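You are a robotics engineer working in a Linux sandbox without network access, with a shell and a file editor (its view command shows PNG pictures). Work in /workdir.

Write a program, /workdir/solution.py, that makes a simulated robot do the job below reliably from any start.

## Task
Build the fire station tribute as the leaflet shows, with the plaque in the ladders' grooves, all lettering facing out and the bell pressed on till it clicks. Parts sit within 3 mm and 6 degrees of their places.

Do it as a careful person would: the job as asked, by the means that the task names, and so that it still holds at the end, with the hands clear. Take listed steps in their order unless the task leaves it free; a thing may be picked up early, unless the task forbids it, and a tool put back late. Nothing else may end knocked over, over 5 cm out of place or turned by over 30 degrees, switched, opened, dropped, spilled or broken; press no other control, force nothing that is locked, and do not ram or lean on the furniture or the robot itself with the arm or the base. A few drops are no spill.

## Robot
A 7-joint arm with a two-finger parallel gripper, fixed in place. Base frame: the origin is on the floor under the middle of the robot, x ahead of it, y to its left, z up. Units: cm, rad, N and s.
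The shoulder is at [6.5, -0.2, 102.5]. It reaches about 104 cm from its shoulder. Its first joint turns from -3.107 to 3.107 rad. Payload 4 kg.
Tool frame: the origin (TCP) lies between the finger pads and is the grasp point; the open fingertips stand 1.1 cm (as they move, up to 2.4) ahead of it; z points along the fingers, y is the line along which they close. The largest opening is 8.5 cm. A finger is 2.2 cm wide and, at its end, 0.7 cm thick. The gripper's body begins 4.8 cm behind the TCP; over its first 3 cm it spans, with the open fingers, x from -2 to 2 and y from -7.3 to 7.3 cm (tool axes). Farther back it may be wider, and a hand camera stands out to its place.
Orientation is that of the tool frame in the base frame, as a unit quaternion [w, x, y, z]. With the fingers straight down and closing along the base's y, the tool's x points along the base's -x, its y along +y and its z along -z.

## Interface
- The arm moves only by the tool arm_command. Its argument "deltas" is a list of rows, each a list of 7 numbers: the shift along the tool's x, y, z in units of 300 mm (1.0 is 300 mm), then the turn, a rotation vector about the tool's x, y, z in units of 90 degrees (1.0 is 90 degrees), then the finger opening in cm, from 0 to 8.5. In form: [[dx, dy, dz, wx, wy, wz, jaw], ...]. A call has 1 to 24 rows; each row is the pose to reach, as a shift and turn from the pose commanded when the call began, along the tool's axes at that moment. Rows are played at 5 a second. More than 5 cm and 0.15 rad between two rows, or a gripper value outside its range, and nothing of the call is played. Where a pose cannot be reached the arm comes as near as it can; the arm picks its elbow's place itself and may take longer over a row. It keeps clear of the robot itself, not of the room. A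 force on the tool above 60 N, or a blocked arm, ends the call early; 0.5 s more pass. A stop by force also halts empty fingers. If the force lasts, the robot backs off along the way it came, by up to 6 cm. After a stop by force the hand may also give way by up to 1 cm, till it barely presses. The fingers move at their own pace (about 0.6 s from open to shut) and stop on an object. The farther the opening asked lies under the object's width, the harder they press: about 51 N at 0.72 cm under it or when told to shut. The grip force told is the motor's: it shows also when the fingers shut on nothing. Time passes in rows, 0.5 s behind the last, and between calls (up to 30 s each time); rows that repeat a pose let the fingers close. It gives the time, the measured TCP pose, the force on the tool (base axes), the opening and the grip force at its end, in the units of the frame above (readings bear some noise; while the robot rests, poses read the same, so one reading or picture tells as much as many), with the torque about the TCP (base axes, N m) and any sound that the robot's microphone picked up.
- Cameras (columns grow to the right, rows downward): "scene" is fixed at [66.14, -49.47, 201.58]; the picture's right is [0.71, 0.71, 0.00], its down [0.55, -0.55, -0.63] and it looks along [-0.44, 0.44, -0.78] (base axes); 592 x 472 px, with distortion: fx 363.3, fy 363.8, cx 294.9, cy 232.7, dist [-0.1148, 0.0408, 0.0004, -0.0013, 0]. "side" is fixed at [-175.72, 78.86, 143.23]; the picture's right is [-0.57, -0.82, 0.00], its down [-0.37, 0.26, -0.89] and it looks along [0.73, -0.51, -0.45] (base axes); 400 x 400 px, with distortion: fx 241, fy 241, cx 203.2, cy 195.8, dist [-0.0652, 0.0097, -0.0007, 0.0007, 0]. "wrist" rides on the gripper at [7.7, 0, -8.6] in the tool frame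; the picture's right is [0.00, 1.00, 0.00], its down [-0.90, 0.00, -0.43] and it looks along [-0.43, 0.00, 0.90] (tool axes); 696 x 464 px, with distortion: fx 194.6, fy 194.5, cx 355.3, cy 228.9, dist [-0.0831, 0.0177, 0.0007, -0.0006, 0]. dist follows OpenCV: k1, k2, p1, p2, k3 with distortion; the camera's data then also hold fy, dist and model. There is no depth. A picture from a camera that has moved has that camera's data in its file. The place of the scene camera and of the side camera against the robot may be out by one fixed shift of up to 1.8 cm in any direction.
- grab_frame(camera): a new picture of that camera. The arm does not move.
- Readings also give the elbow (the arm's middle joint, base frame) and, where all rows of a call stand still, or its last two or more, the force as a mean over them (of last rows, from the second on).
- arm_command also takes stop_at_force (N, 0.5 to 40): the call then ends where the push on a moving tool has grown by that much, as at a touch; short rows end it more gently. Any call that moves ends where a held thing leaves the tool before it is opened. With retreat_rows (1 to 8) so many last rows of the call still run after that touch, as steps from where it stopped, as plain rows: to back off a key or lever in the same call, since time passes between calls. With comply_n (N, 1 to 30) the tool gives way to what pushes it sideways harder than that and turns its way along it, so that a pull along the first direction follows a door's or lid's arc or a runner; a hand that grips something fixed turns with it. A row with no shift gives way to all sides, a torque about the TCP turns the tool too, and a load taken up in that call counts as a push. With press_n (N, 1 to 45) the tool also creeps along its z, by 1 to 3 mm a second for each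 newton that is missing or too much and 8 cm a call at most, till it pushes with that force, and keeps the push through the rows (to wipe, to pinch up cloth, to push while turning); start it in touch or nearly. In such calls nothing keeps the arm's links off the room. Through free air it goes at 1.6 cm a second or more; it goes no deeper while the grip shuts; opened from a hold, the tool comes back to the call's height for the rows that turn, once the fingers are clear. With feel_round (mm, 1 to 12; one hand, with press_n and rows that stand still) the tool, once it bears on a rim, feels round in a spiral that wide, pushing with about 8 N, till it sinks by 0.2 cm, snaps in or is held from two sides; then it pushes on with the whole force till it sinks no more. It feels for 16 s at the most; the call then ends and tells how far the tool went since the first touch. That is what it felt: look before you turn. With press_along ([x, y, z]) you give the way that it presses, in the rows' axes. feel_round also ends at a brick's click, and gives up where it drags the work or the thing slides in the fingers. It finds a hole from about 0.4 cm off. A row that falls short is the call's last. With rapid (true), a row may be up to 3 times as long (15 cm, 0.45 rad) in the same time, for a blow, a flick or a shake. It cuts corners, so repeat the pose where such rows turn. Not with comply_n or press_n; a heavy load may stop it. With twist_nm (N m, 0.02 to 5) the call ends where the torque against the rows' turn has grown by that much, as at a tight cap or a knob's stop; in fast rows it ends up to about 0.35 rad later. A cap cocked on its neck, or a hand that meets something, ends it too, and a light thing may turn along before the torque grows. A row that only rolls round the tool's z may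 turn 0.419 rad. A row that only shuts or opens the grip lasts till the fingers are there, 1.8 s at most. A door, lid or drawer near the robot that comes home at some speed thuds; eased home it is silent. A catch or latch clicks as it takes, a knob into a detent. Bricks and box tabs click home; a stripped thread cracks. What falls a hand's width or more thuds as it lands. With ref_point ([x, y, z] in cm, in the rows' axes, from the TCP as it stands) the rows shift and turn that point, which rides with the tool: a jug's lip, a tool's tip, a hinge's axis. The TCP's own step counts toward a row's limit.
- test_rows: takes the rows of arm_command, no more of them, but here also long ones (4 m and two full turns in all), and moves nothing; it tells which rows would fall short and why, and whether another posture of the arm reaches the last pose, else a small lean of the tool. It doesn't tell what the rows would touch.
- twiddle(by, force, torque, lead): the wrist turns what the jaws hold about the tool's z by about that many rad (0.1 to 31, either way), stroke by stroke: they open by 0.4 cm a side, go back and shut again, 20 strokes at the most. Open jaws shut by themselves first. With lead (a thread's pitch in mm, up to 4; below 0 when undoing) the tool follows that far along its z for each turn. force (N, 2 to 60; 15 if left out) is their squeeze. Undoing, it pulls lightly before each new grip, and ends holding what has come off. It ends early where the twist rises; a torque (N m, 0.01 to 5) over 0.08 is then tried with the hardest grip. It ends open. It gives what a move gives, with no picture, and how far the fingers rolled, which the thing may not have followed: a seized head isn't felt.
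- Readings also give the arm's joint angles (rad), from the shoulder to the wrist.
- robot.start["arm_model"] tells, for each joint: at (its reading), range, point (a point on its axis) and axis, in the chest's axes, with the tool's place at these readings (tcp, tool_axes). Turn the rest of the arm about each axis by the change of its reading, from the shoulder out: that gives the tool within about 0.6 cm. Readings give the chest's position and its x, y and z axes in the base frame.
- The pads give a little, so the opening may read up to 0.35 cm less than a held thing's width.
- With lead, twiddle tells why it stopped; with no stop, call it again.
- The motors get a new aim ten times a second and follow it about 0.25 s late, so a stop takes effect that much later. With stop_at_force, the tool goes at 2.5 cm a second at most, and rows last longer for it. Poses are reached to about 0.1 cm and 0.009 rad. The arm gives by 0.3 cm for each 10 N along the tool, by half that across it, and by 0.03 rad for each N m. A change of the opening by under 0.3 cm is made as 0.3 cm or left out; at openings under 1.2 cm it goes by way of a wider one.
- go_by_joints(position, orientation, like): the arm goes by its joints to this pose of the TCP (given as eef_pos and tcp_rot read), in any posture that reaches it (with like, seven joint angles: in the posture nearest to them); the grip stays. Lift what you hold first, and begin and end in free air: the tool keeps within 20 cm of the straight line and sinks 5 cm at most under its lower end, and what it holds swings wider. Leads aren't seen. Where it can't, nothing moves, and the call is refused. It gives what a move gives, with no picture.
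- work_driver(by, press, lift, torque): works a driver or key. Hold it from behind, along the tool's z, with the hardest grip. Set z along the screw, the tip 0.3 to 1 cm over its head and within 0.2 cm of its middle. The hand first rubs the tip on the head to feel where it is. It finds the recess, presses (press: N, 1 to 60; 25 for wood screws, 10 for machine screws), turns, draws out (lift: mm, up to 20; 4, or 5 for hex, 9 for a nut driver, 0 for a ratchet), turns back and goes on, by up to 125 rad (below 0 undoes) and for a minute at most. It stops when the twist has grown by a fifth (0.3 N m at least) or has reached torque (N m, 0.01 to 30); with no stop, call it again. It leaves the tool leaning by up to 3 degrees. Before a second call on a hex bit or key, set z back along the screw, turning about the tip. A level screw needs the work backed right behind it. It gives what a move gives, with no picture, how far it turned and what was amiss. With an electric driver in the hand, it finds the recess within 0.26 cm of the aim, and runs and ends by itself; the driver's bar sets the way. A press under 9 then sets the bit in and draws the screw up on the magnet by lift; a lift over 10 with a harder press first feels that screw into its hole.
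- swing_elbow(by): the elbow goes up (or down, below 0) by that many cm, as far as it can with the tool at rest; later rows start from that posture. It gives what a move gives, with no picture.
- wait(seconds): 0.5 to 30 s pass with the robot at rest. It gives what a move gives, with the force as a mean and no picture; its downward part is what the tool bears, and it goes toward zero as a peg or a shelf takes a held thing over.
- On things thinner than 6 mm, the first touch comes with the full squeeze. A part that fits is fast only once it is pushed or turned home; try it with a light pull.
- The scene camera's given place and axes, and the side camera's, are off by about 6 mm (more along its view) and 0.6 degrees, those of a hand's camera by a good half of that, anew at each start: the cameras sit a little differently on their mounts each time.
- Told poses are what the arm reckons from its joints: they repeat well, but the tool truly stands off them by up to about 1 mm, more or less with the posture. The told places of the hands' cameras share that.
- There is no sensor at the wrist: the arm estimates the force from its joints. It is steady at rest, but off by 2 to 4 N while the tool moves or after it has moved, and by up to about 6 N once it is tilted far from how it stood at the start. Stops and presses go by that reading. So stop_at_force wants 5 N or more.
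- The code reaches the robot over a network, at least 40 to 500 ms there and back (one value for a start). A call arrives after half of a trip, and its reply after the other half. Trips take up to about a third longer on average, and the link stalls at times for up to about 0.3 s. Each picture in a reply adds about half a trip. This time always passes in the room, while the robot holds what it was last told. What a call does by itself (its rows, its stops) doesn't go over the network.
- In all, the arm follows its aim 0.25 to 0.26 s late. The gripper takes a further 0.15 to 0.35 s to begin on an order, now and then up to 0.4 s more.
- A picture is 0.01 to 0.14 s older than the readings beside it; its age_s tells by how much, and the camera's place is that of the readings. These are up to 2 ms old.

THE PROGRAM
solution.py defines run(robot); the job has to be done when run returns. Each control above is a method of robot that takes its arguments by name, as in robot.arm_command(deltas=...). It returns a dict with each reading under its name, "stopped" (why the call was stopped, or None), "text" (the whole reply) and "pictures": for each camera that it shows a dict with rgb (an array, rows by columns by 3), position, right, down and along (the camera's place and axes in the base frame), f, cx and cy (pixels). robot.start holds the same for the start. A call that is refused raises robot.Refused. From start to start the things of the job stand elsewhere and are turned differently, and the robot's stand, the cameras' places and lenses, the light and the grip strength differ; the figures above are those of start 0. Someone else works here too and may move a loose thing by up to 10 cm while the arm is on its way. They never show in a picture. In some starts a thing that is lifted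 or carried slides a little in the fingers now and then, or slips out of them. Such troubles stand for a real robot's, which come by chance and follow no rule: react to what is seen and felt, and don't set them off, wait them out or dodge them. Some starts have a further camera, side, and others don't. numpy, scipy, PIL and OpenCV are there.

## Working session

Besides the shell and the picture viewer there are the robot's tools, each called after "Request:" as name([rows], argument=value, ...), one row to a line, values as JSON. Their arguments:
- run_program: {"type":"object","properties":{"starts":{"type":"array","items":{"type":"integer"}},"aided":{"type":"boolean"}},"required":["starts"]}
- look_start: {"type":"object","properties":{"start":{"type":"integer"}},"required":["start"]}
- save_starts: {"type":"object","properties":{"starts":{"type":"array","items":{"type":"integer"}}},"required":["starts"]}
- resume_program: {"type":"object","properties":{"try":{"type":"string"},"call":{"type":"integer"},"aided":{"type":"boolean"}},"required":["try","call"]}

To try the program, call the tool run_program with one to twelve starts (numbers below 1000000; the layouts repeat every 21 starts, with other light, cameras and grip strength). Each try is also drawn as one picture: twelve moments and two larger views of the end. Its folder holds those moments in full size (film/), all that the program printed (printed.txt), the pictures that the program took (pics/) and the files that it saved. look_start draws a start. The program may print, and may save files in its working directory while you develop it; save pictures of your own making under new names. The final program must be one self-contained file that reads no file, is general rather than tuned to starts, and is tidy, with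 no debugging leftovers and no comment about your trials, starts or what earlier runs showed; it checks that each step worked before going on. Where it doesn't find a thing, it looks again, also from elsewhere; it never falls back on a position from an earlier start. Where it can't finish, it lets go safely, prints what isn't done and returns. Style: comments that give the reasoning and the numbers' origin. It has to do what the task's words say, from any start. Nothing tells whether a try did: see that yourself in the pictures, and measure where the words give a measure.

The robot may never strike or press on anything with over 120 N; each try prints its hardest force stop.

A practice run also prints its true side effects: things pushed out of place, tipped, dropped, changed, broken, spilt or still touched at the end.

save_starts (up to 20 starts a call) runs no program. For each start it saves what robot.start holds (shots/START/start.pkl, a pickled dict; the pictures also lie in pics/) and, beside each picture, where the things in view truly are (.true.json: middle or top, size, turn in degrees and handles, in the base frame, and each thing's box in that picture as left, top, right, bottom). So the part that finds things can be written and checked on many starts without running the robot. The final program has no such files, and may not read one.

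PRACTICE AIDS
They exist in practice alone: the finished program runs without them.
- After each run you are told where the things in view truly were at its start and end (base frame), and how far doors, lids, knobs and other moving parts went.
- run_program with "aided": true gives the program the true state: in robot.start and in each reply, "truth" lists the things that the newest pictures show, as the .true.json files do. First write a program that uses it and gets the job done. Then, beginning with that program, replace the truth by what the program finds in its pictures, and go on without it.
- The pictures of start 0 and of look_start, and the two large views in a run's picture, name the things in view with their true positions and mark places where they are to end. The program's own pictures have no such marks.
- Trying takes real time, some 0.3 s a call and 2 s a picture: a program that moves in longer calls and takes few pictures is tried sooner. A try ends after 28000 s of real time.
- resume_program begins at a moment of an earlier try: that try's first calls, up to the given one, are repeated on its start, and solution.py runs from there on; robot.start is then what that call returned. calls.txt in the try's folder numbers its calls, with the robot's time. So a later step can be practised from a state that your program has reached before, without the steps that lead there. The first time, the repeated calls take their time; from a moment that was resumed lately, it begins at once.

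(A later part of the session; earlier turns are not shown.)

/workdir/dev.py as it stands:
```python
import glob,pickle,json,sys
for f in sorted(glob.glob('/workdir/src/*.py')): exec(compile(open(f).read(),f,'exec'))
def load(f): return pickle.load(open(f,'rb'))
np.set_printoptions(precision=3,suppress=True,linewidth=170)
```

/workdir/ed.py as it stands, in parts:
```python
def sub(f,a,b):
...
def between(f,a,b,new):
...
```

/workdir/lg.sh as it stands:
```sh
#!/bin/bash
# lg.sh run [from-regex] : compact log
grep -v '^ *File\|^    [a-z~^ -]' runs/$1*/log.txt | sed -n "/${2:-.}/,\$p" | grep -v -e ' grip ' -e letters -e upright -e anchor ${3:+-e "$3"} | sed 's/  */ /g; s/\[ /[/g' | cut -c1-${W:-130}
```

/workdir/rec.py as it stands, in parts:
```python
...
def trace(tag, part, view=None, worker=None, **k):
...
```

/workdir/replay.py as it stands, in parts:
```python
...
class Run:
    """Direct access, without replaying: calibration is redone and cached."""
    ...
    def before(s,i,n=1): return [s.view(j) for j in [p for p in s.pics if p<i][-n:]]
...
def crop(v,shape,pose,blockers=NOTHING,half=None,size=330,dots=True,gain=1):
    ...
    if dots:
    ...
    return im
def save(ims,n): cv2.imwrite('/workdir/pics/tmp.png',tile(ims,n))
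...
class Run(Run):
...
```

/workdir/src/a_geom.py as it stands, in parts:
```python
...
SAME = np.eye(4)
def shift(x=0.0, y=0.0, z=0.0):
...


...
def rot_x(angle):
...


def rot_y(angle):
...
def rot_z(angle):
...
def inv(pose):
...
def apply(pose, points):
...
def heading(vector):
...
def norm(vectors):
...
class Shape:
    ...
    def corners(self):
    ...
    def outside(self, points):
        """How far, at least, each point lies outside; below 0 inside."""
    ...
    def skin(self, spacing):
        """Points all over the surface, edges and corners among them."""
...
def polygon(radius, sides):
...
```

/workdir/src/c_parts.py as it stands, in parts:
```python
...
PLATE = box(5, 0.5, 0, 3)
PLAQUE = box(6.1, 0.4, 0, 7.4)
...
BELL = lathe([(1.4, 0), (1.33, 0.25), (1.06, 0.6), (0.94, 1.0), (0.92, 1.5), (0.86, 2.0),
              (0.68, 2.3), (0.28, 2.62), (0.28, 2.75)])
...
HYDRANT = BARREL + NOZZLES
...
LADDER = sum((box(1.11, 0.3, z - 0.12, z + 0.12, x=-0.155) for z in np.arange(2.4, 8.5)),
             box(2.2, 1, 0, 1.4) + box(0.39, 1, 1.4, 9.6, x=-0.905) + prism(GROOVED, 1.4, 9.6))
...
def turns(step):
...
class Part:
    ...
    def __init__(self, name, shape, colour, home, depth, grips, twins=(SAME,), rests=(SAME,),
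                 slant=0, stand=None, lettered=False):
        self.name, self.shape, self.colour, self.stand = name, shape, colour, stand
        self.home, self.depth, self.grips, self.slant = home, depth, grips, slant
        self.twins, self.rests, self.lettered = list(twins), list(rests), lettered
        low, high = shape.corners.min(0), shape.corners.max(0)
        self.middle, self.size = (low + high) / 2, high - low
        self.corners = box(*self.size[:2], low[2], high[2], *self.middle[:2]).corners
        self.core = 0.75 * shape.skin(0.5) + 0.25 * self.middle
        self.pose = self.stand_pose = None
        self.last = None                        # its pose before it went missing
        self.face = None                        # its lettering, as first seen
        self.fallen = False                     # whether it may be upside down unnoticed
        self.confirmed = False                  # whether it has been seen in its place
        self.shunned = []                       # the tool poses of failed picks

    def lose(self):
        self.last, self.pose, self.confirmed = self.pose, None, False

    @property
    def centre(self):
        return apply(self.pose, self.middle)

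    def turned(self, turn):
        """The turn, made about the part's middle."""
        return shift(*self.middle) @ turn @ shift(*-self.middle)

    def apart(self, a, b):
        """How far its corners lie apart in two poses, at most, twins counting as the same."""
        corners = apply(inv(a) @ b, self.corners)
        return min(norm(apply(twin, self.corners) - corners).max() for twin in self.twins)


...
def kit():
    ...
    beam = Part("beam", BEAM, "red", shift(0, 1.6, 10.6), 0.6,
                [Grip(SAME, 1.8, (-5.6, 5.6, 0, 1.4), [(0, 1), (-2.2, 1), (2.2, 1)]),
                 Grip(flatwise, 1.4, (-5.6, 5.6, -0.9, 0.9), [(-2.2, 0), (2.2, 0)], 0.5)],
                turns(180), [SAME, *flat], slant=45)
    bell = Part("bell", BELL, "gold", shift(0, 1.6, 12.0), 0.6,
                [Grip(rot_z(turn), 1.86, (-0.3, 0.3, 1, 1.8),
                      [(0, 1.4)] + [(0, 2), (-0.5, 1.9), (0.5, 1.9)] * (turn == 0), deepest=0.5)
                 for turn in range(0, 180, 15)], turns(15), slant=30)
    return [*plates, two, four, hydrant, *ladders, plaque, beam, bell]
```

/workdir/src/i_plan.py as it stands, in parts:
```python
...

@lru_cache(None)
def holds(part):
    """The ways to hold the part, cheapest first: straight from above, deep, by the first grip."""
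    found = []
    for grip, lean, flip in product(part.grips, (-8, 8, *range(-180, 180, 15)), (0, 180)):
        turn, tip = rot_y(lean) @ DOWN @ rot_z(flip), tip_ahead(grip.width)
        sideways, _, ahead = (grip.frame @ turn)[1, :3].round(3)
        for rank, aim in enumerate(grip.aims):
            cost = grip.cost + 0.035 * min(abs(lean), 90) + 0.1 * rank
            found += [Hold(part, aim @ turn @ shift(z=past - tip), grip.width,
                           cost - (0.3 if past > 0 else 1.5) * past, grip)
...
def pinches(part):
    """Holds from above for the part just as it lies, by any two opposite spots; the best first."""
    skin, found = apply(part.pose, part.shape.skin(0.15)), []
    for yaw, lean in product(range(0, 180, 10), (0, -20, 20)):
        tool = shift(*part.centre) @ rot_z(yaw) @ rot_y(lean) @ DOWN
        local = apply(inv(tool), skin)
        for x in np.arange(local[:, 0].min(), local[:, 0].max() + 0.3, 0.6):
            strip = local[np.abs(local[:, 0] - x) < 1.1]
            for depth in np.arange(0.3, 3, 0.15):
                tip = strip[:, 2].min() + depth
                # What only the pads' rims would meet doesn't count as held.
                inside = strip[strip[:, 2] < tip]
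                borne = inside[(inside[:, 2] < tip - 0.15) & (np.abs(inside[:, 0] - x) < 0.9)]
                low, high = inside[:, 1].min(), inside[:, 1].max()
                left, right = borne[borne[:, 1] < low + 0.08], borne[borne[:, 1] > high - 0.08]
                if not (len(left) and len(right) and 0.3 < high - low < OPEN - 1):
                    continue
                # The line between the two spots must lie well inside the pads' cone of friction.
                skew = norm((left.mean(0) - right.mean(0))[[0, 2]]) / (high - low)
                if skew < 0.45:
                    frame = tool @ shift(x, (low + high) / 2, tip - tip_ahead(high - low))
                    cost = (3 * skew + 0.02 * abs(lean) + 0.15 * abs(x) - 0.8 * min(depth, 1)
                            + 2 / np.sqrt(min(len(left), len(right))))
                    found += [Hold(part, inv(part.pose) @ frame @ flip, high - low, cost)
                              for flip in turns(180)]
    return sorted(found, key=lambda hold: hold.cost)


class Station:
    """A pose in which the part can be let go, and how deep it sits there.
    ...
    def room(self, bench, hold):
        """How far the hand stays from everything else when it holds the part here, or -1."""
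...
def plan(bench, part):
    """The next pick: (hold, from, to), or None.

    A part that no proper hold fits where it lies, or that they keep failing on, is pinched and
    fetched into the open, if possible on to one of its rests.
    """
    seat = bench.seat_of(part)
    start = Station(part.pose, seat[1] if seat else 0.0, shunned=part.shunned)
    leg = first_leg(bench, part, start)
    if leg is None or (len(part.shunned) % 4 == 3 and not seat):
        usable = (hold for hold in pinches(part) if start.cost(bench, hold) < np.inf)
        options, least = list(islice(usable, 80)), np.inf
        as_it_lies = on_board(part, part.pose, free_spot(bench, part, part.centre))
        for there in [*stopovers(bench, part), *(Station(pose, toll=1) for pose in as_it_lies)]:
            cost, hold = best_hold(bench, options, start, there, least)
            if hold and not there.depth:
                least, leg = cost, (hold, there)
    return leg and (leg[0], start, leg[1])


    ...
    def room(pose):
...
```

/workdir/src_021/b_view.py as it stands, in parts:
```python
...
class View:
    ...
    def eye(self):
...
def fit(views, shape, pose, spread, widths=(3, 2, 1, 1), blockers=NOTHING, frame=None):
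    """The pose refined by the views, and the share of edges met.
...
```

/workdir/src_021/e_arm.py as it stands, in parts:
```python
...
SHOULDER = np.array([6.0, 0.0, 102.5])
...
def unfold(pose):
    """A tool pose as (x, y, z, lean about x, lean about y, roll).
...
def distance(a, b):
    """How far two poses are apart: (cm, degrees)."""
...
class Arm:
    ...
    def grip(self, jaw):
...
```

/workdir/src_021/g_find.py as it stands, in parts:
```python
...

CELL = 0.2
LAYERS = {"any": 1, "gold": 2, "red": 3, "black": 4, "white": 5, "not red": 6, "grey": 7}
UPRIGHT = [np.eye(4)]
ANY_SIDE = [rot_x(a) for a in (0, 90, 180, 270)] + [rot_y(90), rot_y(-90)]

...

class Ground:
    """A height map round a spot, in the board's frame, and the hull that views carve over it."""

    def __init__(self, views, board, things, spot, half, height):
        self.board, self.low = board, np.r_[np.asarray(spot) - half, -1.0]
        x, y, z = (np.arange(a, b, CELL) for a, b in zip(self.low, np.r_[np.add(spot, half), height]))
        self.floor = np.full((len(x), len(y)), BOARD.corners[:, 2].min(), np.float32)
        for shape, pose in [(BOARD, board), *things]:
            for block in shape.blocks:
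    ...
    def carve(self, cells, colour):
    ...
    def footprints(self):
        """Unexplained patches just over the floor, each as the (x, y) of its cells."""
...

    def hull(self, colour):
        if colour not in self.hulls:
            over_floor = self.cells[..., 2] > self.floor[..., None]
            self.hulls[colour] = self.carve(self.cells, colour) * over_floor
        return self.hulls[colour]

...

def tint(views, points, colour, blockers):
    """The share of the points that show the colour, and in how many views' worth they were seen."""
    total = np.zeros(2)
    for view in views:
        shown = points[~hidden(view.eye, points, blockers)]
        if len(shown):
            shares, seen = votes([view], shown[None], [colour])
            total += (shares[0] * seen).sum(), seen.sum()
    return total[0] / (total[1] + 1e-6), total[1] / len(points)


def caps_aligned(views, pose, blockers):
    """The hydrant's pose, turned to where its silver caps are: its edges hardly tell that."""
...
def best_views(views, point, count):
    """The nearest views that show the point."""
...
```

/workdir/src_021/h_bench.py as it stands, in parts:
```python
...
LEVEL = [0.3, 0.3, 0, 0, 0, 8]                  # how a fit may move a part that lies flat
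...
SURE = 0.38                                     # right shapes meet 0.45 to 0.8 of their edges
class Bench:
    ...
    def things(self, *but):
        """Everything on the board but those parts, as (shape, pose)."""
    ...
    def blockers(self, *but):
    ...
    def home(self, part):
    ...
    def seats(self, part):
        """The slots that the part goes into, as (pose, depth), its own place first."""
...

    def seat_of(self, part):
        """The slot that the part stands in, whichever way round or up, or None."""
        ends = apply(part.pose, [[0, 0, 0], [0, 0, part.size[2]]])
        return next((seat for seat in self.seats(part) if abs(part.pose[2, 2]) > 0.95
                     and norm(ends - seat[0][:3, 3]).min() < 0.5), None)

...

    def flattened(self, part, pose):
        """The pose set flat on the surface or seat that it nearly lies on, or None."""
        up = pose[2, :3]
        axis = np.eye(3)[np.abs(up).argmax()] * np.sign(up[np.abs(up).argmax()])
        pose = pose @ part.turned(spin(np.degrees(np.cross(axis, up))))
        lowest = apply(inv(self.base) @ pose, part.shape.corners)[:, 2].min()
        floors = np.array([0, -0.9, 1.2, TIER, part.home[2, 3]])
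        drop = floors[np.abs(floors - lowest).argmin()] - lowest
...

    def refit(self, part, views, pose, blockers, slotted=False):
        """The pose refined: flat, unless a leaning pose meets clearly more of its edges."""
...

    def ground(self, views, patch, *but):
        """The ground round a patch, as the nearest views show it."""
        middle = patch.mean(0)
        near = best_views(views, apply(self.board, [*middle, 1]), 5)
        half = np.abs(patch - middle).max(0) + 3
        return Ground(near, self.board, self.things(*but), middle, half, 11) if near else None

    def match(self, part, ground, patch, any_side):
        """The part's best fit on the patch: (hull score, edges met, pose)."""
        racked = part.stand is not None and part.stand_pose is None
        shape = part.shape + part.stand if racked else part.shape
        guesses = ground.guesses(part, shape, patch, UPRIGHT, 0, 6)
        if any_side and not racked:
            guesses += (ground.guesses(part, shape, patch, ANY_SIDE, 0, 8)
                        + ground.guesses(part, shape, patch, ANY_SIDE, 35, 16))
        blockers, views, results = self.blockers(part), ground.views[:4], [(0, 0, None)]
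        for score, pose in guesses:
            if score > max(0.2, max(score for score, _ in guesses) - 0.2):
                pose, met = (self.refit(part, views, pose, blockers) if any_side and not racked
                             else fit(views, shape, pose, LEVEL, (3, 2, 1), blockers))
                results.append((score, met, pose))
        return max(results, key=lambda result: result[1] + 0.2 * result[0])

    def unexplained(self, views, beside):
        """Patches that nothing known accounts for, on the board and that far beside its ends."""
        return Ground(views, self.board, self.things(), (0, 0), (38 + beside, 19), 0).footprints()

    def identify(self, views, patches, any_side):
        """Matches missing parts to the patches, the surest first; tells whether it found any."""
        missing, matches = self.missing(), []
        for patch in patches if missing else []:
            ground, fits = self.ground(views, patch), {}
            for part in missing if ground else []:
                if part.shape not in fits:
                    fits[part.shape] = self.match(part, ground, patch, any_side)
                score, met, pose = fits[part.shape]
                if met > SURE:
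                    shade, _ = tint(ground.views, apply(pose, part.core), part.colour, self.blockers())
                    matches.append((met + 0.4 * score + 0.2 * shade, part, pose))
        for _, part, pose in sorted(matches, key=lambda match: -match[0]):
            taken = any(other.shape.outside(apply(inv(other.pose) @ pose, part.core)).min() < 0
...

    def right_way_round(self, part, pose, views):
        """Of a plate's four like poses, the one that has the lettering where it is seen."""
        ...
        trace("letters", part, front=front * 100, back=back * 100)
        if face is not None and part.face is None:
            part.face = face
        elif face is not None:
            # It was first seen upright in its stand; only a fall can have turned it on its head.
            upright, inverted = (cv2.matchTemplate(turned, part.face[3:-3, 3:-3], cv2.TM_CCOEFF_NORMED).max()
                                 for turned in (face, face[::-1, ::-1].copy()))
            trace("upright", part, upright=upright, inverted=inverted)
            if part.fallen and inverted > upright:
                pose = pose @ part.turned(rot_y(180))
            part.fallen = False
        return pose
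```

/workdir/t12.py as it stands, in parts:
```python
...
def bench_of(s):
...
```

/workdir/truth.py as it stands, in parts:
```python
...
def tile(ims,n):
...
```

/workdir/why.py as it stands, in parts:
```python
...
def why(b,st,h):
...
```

```bash
cd /workdir; cat > q.py <<'EOF'
from why import *
b=bench_of(18)
for p in b.parts[:4]: p.pose=b.home(p)
p=b.parts[4]; print(p.centre, norm((p.centre-SHOULDER)[:2]))
a=Station(p.pose)
print(Counter(why(b,a,h).split(':')[-1] for h in holds(p)).most_common(12))
print([ (h.width,why(b,a,h)) for h in holds(p)[:400:12]])
EOF
python q.py; ls runs | grep -e start18 -e start39; grep -h "digit 4" runs/*start39*/log.txt runs/*start18*/log.txt | cut -c1-150 | head -20
```

```text
[75.9 33.1 75.6] 77.34093353457793
[('lean', 1548), ('unsound', 240), ('reach', 56), ('wrist-1.0,link-0.6,pad-0.4', 18), ('pad-0.4,reach', 16), ('link-0.1,reach', 13), ('pad-0.3,reach', 13), ('pad-0.1,reach', 10), ('link-0.6', 8), ('wrist-0.9,link-0.6,pad-0.4', 7), ('wrist-12.8,link-3.0,pad-0.4,reach', 7), ('wrist-12.5,link-3.0,pad-0.4,reach', 7)]
[(3.4, 'l0r-134:wrist-0.7,link-0.1,pad-0.1,reach'), (3.4, 'l0r-134:wrist-0.7,link-0.1,pad-0.3,reach'), (3.4, 'l8r-132:wrist-0.9,link-0.4,pad0.0,reach'), (3.4, 'unsound'), (3.4, 'l8r-132:wrist-0.4,link-0.4,reach'), (2.5, 'l0r-45:reach'), (3.4, 'l15r-129:wrist-0.4,link-0.6,pad-0.1'), (1.4, 'lean'), (3.4, 'l15r-138:wrist-0.4,pad-0.4,reach'), (3.4, 'l15r-138:reach'), (2.5, 'l8r-42:pad-0.2,reach'), (3.4, 'l8r-136:wrist0.1,reach'), (3.4, 'l15r-129:wrist-0.3,link-0.6,pad-0.3'), (2.5, 'l8r-42:pad-0.4,reach'), (2.5, 'l8r-42:reach'), (2.5, 'l8r-42:pad-0.4,reach'), (1.4, 'lean'), (2.5, 'l8r-42:pad-0.4,reach'), (2.5, 'l8r-47:link0.0,reach'), (2.5, 'l15r-49:wrist-0.2,link-0.6,pad-0.1'), (2.5, 'l15r-49:wrist-0.3,link-0.5,pad-0.4'),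 (2.5, 'l15r-49:wrist-0.1,link-0.5'), (3.4, 'unsound'), (2.5, 'l15r-41:pad-0.4,reach'), (3.4, 'l30r-124:wrist-0.3,link-0.6,pad-0.4'), (3.4, 'l30r-124:link-0.6'), (2.5, 'unsound'), (1.4, 'lean'), (3.4, 'l30r-142:reach'), (2.5, 'l15r-41:pad-0.1,reach'), (2.5, 'unsound'), (3.4, 'unsound'), (2.5, 'l15r-50:wrist-0.0,link-0.5'), (3.4, 'l30r-142:pad-0.1,reach')]
009_start18
011_start39grep: runs/*start39*/log.txt: No such file or directory
grep: runs/*start18*/log.txt: No such file or directory
```

```bash
cd /workdir; mkdir -p /tmp/old && cp t12.py truth.py /tmp/old/ && sed 's#/workdir/src/#/workdir/src_021/#' dev.py > /tmp/old/dev.py && ln -sfn /workdir/shots /tmp/old/shots && ln -sfn /workdir/runs /tmp/old/runs && cd /tmp/old && cat > q.py <<'EOF'
from t12 import *
b=bench_of(18)
for p in b.parts[:4]: p.pose=b.home(p)
p=b.parts[4]
_,h,a,z=plan(b,p)
t=a.pose@h.frame
print(h.grip.width,h.canted,unfold(t),z.final, a.room(b,h))
EOF
python q.py; cd /workdir; sed -i 's/product(range(0, 180, 10), (0, -20, 20))/product(range(0, 180, 10), (0, -10, 10, -22, 22))/' src/i_plan.py; python t12.py 18 | grep digit
```

```text
  digit 2 [w3.4 t0.9 l8/8 S 0s]
  digit 4 [P2.6 t0.6 l10/10 b 12s] [w3.4 t0.6 l0/0 S 0s]Traceback (most recent call last):
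  File "/tmp/old/q.py", line 7, in <module>
    print(h.grip.width,h.canted,unfold(t),z.final, a.room(b,h))
                                                   ~~~~~~^^^^^
TypeError: Station.room() missing 1 required positional argument: 'frame'
```

Request:
look_start(start=18)

```text
t: 0.0
eef_pos: [30.2, 38.67, 100.68]
tcp_rot: [0.0, 0.001, 1.0, 0.001]
force: [0.0, 0.0, 0.0]
moment: [0.0, 0.0, 0.0]
finger_gap: 8.52
finger_force: 0.1
joint angles: [0.986, 0.384, -0.03, 1.506, 0.01, 1.251, 2.122]
elbow: [15.1, 12.89, 141.51]
chest position: [-0.01, -0.02, 102.48]
chest axes: [[1.0, 0.0002, 0.0], [-0.0002, 1.0, 0.0], [0.0, 0.0, 1.0]]
pictures: runs/022_start18/pics/000_scene.png, runs/022_start18/pics/000_wrist.png, runs/022_start18/pics/000_side.png
```

```bash
cd /workdir; cat > q.py <<'EOF'
from ed import *
between('g_find.py','    def hull(self, colour):','def tint(','''    def cell(self, points):
        index = np.clip((points - self.low) / CELL + 0.5, 0, np.array(self.cells.shape[:3]) - 1)
        return tuple(np.moveaxis(index.astype(int), -1, 0))

    def filled(self, part, points):
        """How well placed probes suit the hull: those on the part lie in it, the others don't."""
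        if part.sign not in self.hulls:
            over_floor = self.cells[..., 2] > self.floor[..., None]
            self.hulls[part.sign] = self.carve(self.cells, part.sign) * over_floor
        cell = self.cell(points)
        values, shown = self.hulls[part.sign][cell], points[..., 2] > self.floor[cell[:2]] - CELL
        return (values[..., :PROBES].sum(-1) / np.maximum(shown[..., :PROBES].sum(-1), 10)
                - 0.6 * values[..., PROBES:].mean(-1))

    def score(self, part, pose):
        return self.filled(part, apply(inv(self.board) @ pose, probes(part.shape)))

    def guesses(self, part, shape, spots, rests, lean, count):
        """The distinct poses that best fill the hull, as (score, pose): a random search.

        Each lies on one of its rests over one of the spots, leaning by that many degrees at most,
        and is let down till it touches the floor.
        """
        random = np.random.default_rng(0)
        middle = (shape.corners.min(0) + shape.corners.max(0)) / 2
        points = (probes(shape) - middle).astype(np.float32)

        def rate(rows):
            turn = (Rotation.from_rotvec(np.radians(rows[:, 2:5] * [1, 1, 0]))
                    * Rotation.from_rotvec(np.radians(rows[:, 2:5] * [0, 0, 1]))).as_matrix()
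            poses = np.tile(np.eye(4, dtype=np.float32), (len(rows), 1, 1))
            poses[:, :3, :3] = turn @ np.array(rests)[rows[:, 5].astype(int), :3, :3]
            poses[:, :2, 3] = rows[:, :2]
            placed = points @ poses[:, :3, :3].transpose(0, 2, 1) + poses[:, None, :3, 3]
            on_part = placed[:, :PROBES]
            poses[:, 2, 3] = (self.floor[self.cell(on_part)[:2]] - on_part[..., 2]).max(1)
            placed[..., 2] += poses[:, 2, 3:]
            return self.filled(part, placed), self.board @ poses @ shift(*-middle)

        size = int(1500 * len(rests) * (1 + lean / 10))
        rows = np.c_[random.choice(spots, size), random.uniform(-lean, lean, (size, 2)),
                     random.uniform(0, 360, size), random.integers(len(rests), size=size)]
        for spread in (1, 0.5, 0):
            score, poses = map(np.concatenate, zip(*map(rate, np.array_split(rows, 6))))
            kept = []
            for i in np.argsort(-score)[:40 * count]:
                if len(kept) < count and all(part.apart(poses[i], poses[k]) > 1 for k in kept):
                    kept.append(i)
            if spread:
                noise = random.normal(size=(100, 1, 6)) * [0.3, 0.3, lean / 6, lean / 6, 8, 0]
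                rows = np.r_[rows[kept], (rows[kept] + spread * noise).reshape(-1, 6)]
        return [(score[i], poses[i]) for i in kept]


''')
sub('g_find.py','class Ground:','''@lru_cache(None)
def probes(shape):
    """So many points on the shape, followed by some that lie about 5 mm outside it."""
    random = np.random.default_rng(0)
    cloud = random.uniform(shape.corners.min(0) - 0.7, shape.corners.max(0) + 0.7, (4000, 3))
    return np.r_[np.resize(random.permutation(shape.skin(0.3)), (PROBES, 3)),
                 cloud[np.abs(shape.outside(cloud) - 0.55) < 0.2][:120]]


class Ground:''')
sub('g_find.py','CELL = 0.2\n','CELL, PROBES = 0.2, 150\n')
sub('g_find.py','UPRIGHT = [np.eye(4)]\n','')
sub('c_parts.py','''        self.home, self.depth, self.grips, self.slant = home, depth, grips, slant
''','''        self.sign = "red" if colour == "red" else "not red"     # tells it from the base and board
        self.home, self.depth, self.grips, self.slant = home, depth, grips, slant
''')
EOF
python q.py; sed -i 's/UPRIGHT/[SAME]/' src/h_bench.py; ./lg.sh 021_start22 | grep -n -e lost -e dropped -e STUCK | head -40
```

```text
6: 50 black name p dropped 
7: 50 black name p lost lost=['black name plate']
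10: 74 black name p lost lost=['black name plate']
21: 135 black name p lost lost=['black name plate']
26: 169 black name p lost lost=['black name plate']
42: 247 gold name pl dropped 
43: 247 gold name pl lost lost=['gold name plate']
47: 271 gold name pl lost lost=['gold name plate']
94: 465 gold name pl STUCK why=the gold name plate didn't go into its place
99: 481 white name p dropped 
100: 481 white name p lost lost=['white name plate']
105: 505 white name p STUCK why=found no way to take the white name plate
117: 547 digit 4 dropped 
118: 547 digit 4 lost lost=['digit 4']
134: 626 hydrant dropped 
135: 626 hydrant lost lost=['hydrant']
157: 707 hydrant lost lost=['hydrant']
188: 858 right ladder dropped 
189: 858 right ladder lost lost=['right ladder']
201: 913 plaque dropped 
202: 913 plaque lost lost=['plaque']
214: 977 plaque STUCK why=found no way to take the plaque
```

```bash
cd /workdir; cat > q.py <<'EOF'
import glob,re,collections,numpy as np
D=collections.defaultdict(list)
for f in glob.glob('runs/02[01]*/log.txt'):
    for l in open(f):
        m=re.match(r'\s*\d+ (.{13})(examine|before|hover)\s.*met=([\d.]+)',l)
        if m and 'start22' not in f: D[m[2],m[1].strip()].append(float(m[3]))
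for k in sorted(D): print(k,len(D[k]),np.percentile(D[k],[0,10,50,100]).round(2))
EOF
python q.py; grep -h "start " runs/021*/log.txt | cut -c1-60
```

```text
('before', 'beam') 9 [0.7  0.72 0.8  0.85]
('before', 'bell') 9 [0.52 0.58 0.61 0.66]
('before', 'black name p') 9 [0.52 0.52 0.58 0.69]
('before', 'digit 2') 9 [0.54 0.57 0.61 0.68]
('before', 'digit 4') 11 [0.18 0.61 0.7  0.81]
('before', 'gold name pl') 9 [0.55 0.65 0.71 0.79]
('before', 'hydrant') 13 [0.47 0.47 0.55 0.6 ]
('before', 'left ladder') 9 [0.49 0.5  0.58 0.77]
('before', 'plaque') 10 [0.37 0.69 0.81 0.87]
('before', 'right ladder') 12 [0.5  0.54 0.57 0.72]
('before', 'white name p') 9 [0.67 0.68 0.73 0.75]
('examine', 'beam') 18 [0.11 0.56 0.7  0.85]
('examine', 'bell') 21 [0.22 0.29 0.49 0.64]
('examine', 'black name p') 18 [0.58 0.61 0.65 0.75]
('examine', 'digit 2') 18 [0.67 0.69 0.72 0.8 ]
('examine', 'digit 4') 21 [0.17 0.65 0.75 0.82]
('examine', 'gold name pl') 18 [0.74 0.77 0.82 0.88]
('examine', 'hydrant') 22 [0.52 0.56 0.58 0.63]
('examine', 'left ladder') 19 [0.49 0.51 0.6  0.68]
('examine', 'plaque') 30 [0.14 0.23 0.49 0.72]
('examine', 'right ladder') 24 [0.18 0.3  0.62 0.69]
('examine', 'white name p') 18 [0.6  0.71 0.82 0.89]
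('hover', 'beam') 9 [0.5  0.5  0.56 0.64]
('hover', 'bell') 9 [0.44 0.46 0.51 0.6 ]
('hover', 'black name p') 11 [0.15 0.22 0.37 0.49]
('hover', 'digit 2') 10 [0.37 0.48 0.56 0.67]
('hover', 'digit 4') 9 [0.41 0.43 0.74 0.77]
('hover', 'gold name pl') 12 [0.23 0.4  0.46 0.56]
('hover', 'hydrant') 12 [0.39 0.4  0.46 0.51]
('hover', 'left ladder') 9 [0.4  0.42 0.48 0.67]
('hover', 'plaque') 10 [0.43 0.48 0.55 0.58]
('hover', 'right ladder') 12 [0.42 0.43 0.5  0.6 ]
('hover', 'white name p') 10 [0.46 0.46 0.57 0.71]
  18              start    met=0.64
  18              start    met=0.59
  18              start    met=0.69
  17              start    met=0.71
  18              start    met=0.6
  18              start    met=0.6
  18              start    met=0.69
  18              start    met=0.59
  18              start    met=0.67
  18              start    met=0.63
```

```bash
cd /workdir; for f in runs/021*/log.txt; do grep -H -E "(bell|plaque|right ladder|beam|digit 4) +examine +met=0\.[1-4]" $f | sed 's/runs.021_//; s/.log.txt//; s/  */ /g' ; done | grep -v start22; grep -H "black name p hover" runs/021*/log.txt | grep -v start22 | sed 's/runs.021_//; s/.log.txt//; s/  */ /g' | cut -c1-140
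```

```text
start23: 407 bell examine met=0.48
start26: 355 bell examine met=0.45
start27: 316 right ladder examine met=0.18
start27: 316 right ladder examine met=0.19
start27: 316 right ladder examine met=0.22
start27: 320 right ladder examine met=0.48
start27: 410 plaque examine met=0.48
start27: 475 bell examine met=0.42
start28: 366 bell examine met=0.48
start29: 372 plaque examine met=0.46
start29: 392 plaque examine met=0.19
start29: 411 plaque examine met=0.39
start29: 415 plaque examine met=0.24
start29: 434 plaque examine met=0.37
start29: 439 plaque examine met=0.27
start29: 458 plaque examine met=0.4
start29: 463 plaque examine met=0.23
start29: 482 plaque examine met=0.37
start29: 487 plaque examine met=0.14
start29: 506 plaque examine met=0.36
start29: 511 plaque examine met=0.22
start29: 542 beam examine met=0.11
start29: 561 plaque examine met=0.3
start29: 692 bell examine met=0.22
start29: 715 bell examine met=0.25
start29: 757 bell examine met=0.29
start29: 800 bell examine met=0.42
start30: 329 bell examine met=0.48
start30: 358 bell examine met=0.49
start31: 234 digit 4 examine met=0.17
start31: 435 plaque examine met=0.48
start31: 491 bell examine met=0.48
start21: 52 black name p hover err[-0.02 -0.06 -0.05] yaw-0 tilt0 met=0.22 d=[-0.01 0.16 0.12]
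start23: 52 black name p hover err[-0.05 -0.04 0.02] yaw0 tilt0 met=0.43 d=[-0. -0.04 0.06]
start25: 52 black name p hover err[-0.02 -0.11 -0. ] yaw0 tilt0 met=0.49 d=[-0. -0.29 0.08]
start26: 53 black name p hover err[-0.08 0.02 -0. ] yaw-0 tilt0 met=0.37 d=[-0.01 0.44 0.04]
start27: 53 black name p hover err[ 0.07 -0.13 0.04] yaw0 tilt0 met=0.42 d=[-0. -0.02 -0.05]
start28: 53 black name p hover err[ 0.09 -0.11 -0.17] yaw0 tilt0 met=0.37 d=[-0. -1.08 0.43]
start29: 53 black name p hover err[-0. -0.01 -0.09] yaw0 tilt0 met=0.27 d=[-0.02 -0.11 0.48]
start30: 52 black name p hover err[ 0.1 0.01 -0.07] yaw-0 tilt0 met=0.27 d=[-0. -0.29 0.25]
start31: 52 black name p hover err[-0.01 -0.01 -0.04] yaw0 tilt1 met=0.39 d=[0. 0.11 0.02]
start31: 77 black name p hover err[0.05 0.03 0.24] yaw-0 tilt0 met=0.15 d=[-0. 0.25 -0.05]
start31: 97 black name p hover err[ 0.03 -0.04 0. ] yaw-0 tilt0 met=0.4 d=[-0.01 -0.03 0.2 ]
```

```bash
cd /workdir; cat > q.py <<'EOF'
from replay import *
ims=[]
for run,n,k in (('021_start29',372,8),('021_start31',435,8),('021_start27',475,10),('021_start27',316,7)):
    r=Run(run,n); b=r.bench; p=b.parts[k]
    for v in r.before(n,2):
        pose=b.home(p); bl=b.blockers(p)
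        print(run,p.name,fit([v],p.shape,pose,[.05]*3+[1]*3,(1.5,1),bl)[1])
        ims.append(crop(v,p.shape,pose,bl,size=400))
save(ims,4)
EOF
python q.py
```

```text
021_start29 plaque 0.6222958474819366
021_start29 plaque 0.41280186749969067
021_start31 plaque 0.5678303864104287
021_start31 plaque 0.3291095771769702
021_start27 bell 0.4244179117546555
021_start27 bell 0.5452972626129564
021_start27 right ladder 0.07598364404796157
021_start27 right ladder 0.08030356238906194
```

View /workdir/pics/tmp.png

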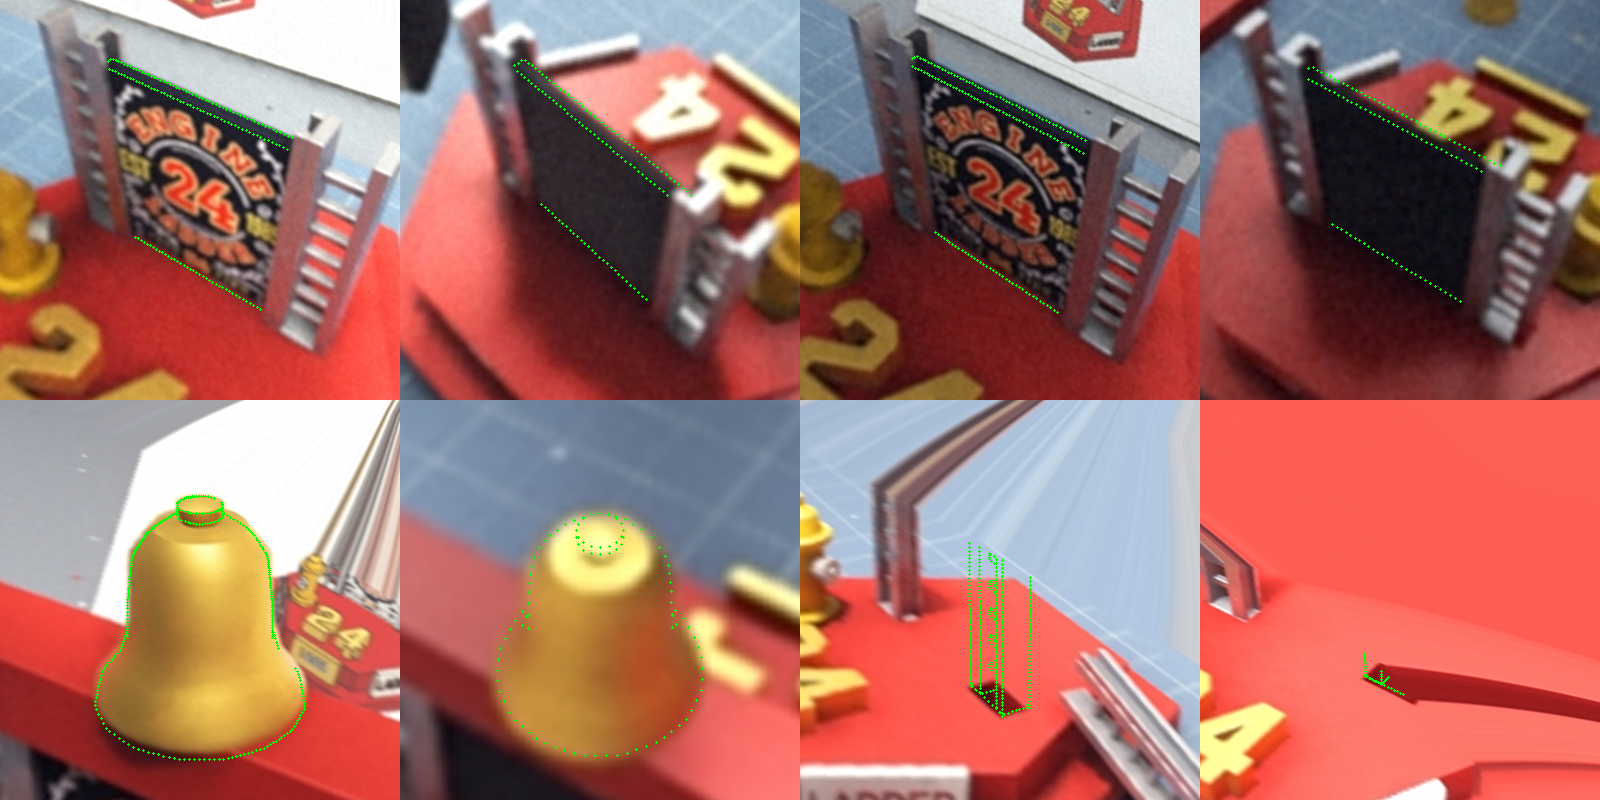

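```bash
cd /workdir; cat > q.py <<'EOF'
from ed import *
between('h_bench.py','    def seat_of(self','    def flattened','''    def seat_of(self, part, pose):
        """The slot that the part stands in when so posed, whichever way round or up, or None."""
        ends = apply(pose, [[0, 0, 0], [0, 0, part.size[2]]])
        return next((seat for seat in self.seats(part) if abs(pose[2, 2]) > 0.95
                     and norm(ends - seat[0][:3, 3]).min() < 0.5), None)

    def in_place(self, part):
        """The task allows 3 mm and 6 degrees; a third of that is left for the camera's error."""
        if part.pose is None:
            return False
        home = self.home(part)
        pose = min((part.pose @ twin for twin in part.twins), key=lambda p: distance(p, home)[1])
        turned = np.degrees(np.arccos(min(1, pose[2, 2])))
        if part.shape is not BELL:
            turned = distance(pose, home)[1]
        return norm(apply(pose, part.middle) - apply(home, part.middle)) < 0.22 and turned < 4

    def doubt(self):
        """Has every placed part looked at again, but for those that another locks in."""
        for part in [part for part in self.parts if not part.locked]:
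            part.confirmed = False

''')
between('h_bench.py','    def ground(self','    def right_way_round','''    def ground(self, views, patch, *but):
        """The ground round a patch, as the nearest views show it."""
        middle = patch.mean(0)
        near = best_views(views, apply(self.board, [*middle, 1]), 5)
        half = np.abs(patch - middle).max(0) + 3
        return Ground(near, self.board, self.things(*but), middle, half, 15) if near else None

    def surroundings(self, part, pose, radius):
        """A round patch about the place of the part in this pose."""
        rings = [polygon(r, 24) for r in np.linspace(0, radius, 8)]
        return apply(inv(self.board) @ pose, part.middle)[:2] + np.concatenate(rings)

    def shade(self, part, views, pose):
        """The share of the part, so posed, that shows its colour."""
        return tint(views, apply(pose, part.core), part.colour, self.blockers(part))[0]

    def refined(self, part, views, pose):
        """The best fit about a rough pose: (pose, edges met)."""
        blockers, options, seat = self.blockers(part), [pose], self.seat_of(part, pose)
        if seat is None:
            patch = self.surroundings(part, pose, 2)
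            ground = self.ground(views, patch, part)
            if ground:
                guesses = ground.guesses(part, part.shape, patch, [inv(self.board) @ pose], 0, 5)
                options += [guess for _, guess in guesses if part.apart(guess, pose) > 0.7]
        elif part.stand is not None and pose[2, 2] > 0:
            # A slot's play lets a tall part lean by up to 5 degrees and a plate by 12, and stay so.
            plumb = seat[0] @ rot_z(180 * (seat[0][:3, 0] @ pose[:3, 0] < 0))
            most = 12 if part.shape is PLATE else 5
            options += [plumb @ rot_x(lean) for lean in (-most, 0, most)]
        if part.shape is LADDER:
            flips = [SAME, rot_x(180)] if part.fallen else [SAME]
            options = [option @ part.turned(flip @ turn)
                       for option, flip, turn in product(options, flips, turns(180))]
        pose, met = max((self.refit(part, views, option, blockers, seat is not None)
                         for option in options), key=lambda result: result[1])
        if part.shape is HYDRANT:
            pose, met = self.refit(part, views, caps_aligned(views, pose, blockers), blockers)
        if part.shape is PLAQUE and seat is not None and seat[1] == part.depth:
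            # The grooves leave it no play, and so few edges show that a free fit may go astray.
            held, held_met = fit(views, part.shape, seat[0], [0.03] * 3 + [0.2] * 3, (1.5, 1), blockers)
            if held_met > met - 0.08:
                pose, met = held, held_met
        if part.shape is BELL and pose[2, 2] < 0.9:
            pose = pose @ rot_z(heading(pose[2, :2]))       # its first grip is to lie level
        return pose, met

    def examine(self, part, views):
        """Refines the part's pose from close views; False if they don't show it there."""
        pose, met = self.refined(part, views, part.pose)
        # Black hides the edges between a part's own faces, so the right colour counts as well.
        shade = self.shade(part, views, pose)
        trace("examine", part, met=met, shade=shade)
        if met + 0.2 * (shade - 0.5) < SURE:
            return False
        part.pose = self.right_way_round(part, pose, views) if part.lettered else pose
        return True

    def match(self, part, ground, patch, any_side):
        """The part's best fit on the patch: (hull score, edges met, pose)."""
        racked = part.stand is not None and part.stand_pose is None
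        shape = part.shape + part.stand if racked else part.shape
        guesses = ground.guesses(part, shape, patch, [SAME], 0, 6)
        if any_side and not racked:
            guesses += (ground.guesses(part, shape, patch, ANY_SIDE, 0, 8)
                        + ground.guesses(part, shape, patch, ANY_SIDE, 45, 16))
        blockers, views, results = self.blockers(part), ground.views[:4], [(0, 0, None)]
        for score, pose in guesses:
            if score > max(0.2, max(score for score, _ in guesses) - 0.2):
                pose, met = (self.refit(part, views, pose, blockers) if any_side and not racked
                             else fit(views, shape, pose, LEVEL, (3, 2, 1), blockers))
                results.append((score, met, pose))
        return max(results, key=lambda result: result[1] + 0.2 * result[0])

    def unexplained(self, views, beside):
        """Patches that nothing known accounts for, on the board and that far beside its ends."""
        return Ground(views, self.board, self.things(), (0, 0), (38 + beside, 19), 0).footprints()

    def candidates(self, views, patches, any_side):
        """Where missing parts may be, on the patches or in free slots: (part, ground, its fit)."""
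        missing = self.missing()
        for patch in patches if missing else []:
            ground, fits = self.ground(views, patch), {}
            for part in missing if ground else []:
                if part.shape not in fits:
                    fits[part.shape] = self.match(part, ground, patch, any_side)
                yield part, ground, fits[part.shape]
        for part in missing if any_side else []:
            for seat, _ in self.seats(part):
                taken = any(norm(pose[:3, 3] - seat[:3, 3]) < 1
                            for shape, pose in self.things() if shape is part.shape)
                ground = not taken and self.ground(views, self.surroundings(part, seat, 3))
                if ground:
                    pose, met = self.refined(part, ground.views[:4], seat)
                    yield part, ground, (ground.score(part, pose), met, pose)

    def identify(self, views, patches, any_side):
        """Gives missing parts their best matches, the surest first; tells whether it found any."""
        missing, matches = self.missing(), []
        for part, ground, (score, met, pose) in self.candidates(views, patches, any_side):
            if met > SURE - 0.08:
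                shades = {like: self.shade(like, ground.views, pose)
                          for like in self.parts if like.shape is part.shape}
                trace("match", part, pose=pose, score=score, met=met, shade=shades[part], up=pose[2, :3])
                if met + score > 1.0 and shades[part] > 0.6 * max(shades.values()):
                    matches.append((met + 0.4 * score + 0.2 * shades[part], part, pose))
        for _, part, pose in sorted(matches, key=lambda match: -match[0]):
            taken = any(other.shape.outside(apply(inv(other.pose) @ pose, part.core)).min() < 0
                        for other in missing if other.pose is not None)
            if part.pose is None and not taken:
                part.pose, part.fallen = pose, any_side
                if part.stand is not None and part.stand_pose is None:
                    part.stand_pose = pose
        return any(part.pose is not None for part in missing)

    def forget_moved(self, views):
        """Gives up the parts in whose place the views show bare ground, and none of their edges."""
        for part in self.parts:
            if part.pose is not None and not part.locked:
                blockers = self.blockers(part)
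                shade, seen = tint(views, apply(part.pose, part.core), part.sign, blockers)
                if seen > 0.6 and shade < 0.35:
                    near, tight = best_views(views, part.centre, 3), [0.05] * 3 + [1] * 3
                    if fit(near, part.shape, part.pose, tight, (1.5, 1), blockers)[1] < SURE:
                        trace("moved", part, shade=shade, seen=seen)
                        part.lose()

''')
between('h_bench.py','        if face is not None and part.face is None:',None,'''        if face is not None and part.face is None:
            part.face = face
        elif part.fallen:
            # It was first seen upright in its stand; only a fall can have turned it on its head.
            poses = pose, pose @ part.turned(rot_y(180))
            if face is not None:
                likeness = [cv2.matchTemplate(option, part.face[3:-3, 3:-3], cv2.TM_CCOEFF_NORMED)
                            for option in (face, face[::-1, ::-1].copy())]
                trace("upright", part, upright=likeness[0].max(), inverted=likeness[1].max())
                pose, part.fallen = poses[int(likeness[1].max() > likeness[0].max())], False
            elif part.last is not None:
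                # Lying on its face, it has most likely turned the shorter way.
                pose = min(poses, key=lambda option: distance(option, part.last)[1])
        return pose
''')
sub('c_parts.py','''        self.shunned = []                       # the tool poses of failed picks
''','''        self.shunned = []                       # the tool poses of failed picks
        self.lock = None                        # the part that goes on top and holds it in
''')
sub('c_parts.py','''    @property
    def centre(self):''','''    @property
    def locked(self):
        return self.lock is not None and self.lock.confirmed

    @property
    def centre(self):''')
sub('c_parts.py','''    return [*plates, two''','''    for part, lock in zip([*ladders, plaque, beam], [plaque, plaque, beam, bell]):
        part.lock = lock
    return [*plates, two''')
sub('i_plan.py','seat = bench.seat_of(part)','seat = bench.seat_of(part, part.pose)')
EOF
python q.py
```

```text
(no output)
```

```bash
cd /workdir; cat > q.py <<'EOF'
from dev import *
import os
for f in sorted(glob.glob('runs/0[12]*/calls.pkl')):
    C=load(f); last={}; out=[]; seen=set()
    for i,(n,k,o) in enumerate(C):
        tr=o.get('truth'); tr=tr['things'] if isinstance(tr,dict) else tr
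        for t in tr or []:
            nm=t['name']
            if 'ladder' in nm: continue
            c=np.array(t['centre'])
            if 'eef_pos' in o and norm(c-o['eef_pos'])<8 and o['finger_gap']<6.5: seen.add(nm)
            if nm in last and nm not in seen and norm(c-last[nm])>.5: out.append((i,nm[:18],round(norm(c-last[nm]),1),t['tilt']))
            last[nm]=c
    print(f.split('/')[1],out[:6])
    del C
EOF
python q.py 2>&1 | sed 's/np.float64//g' | grep -v '\[\]'
```

```text
015_start6 [(121, 'gold number two bl', (9.0), 0)]
021_start30 [(143, 'gold model bell', (5.8), 0)]
021_start31 [(226, 'gold number four b', (7.8), 0)]
```

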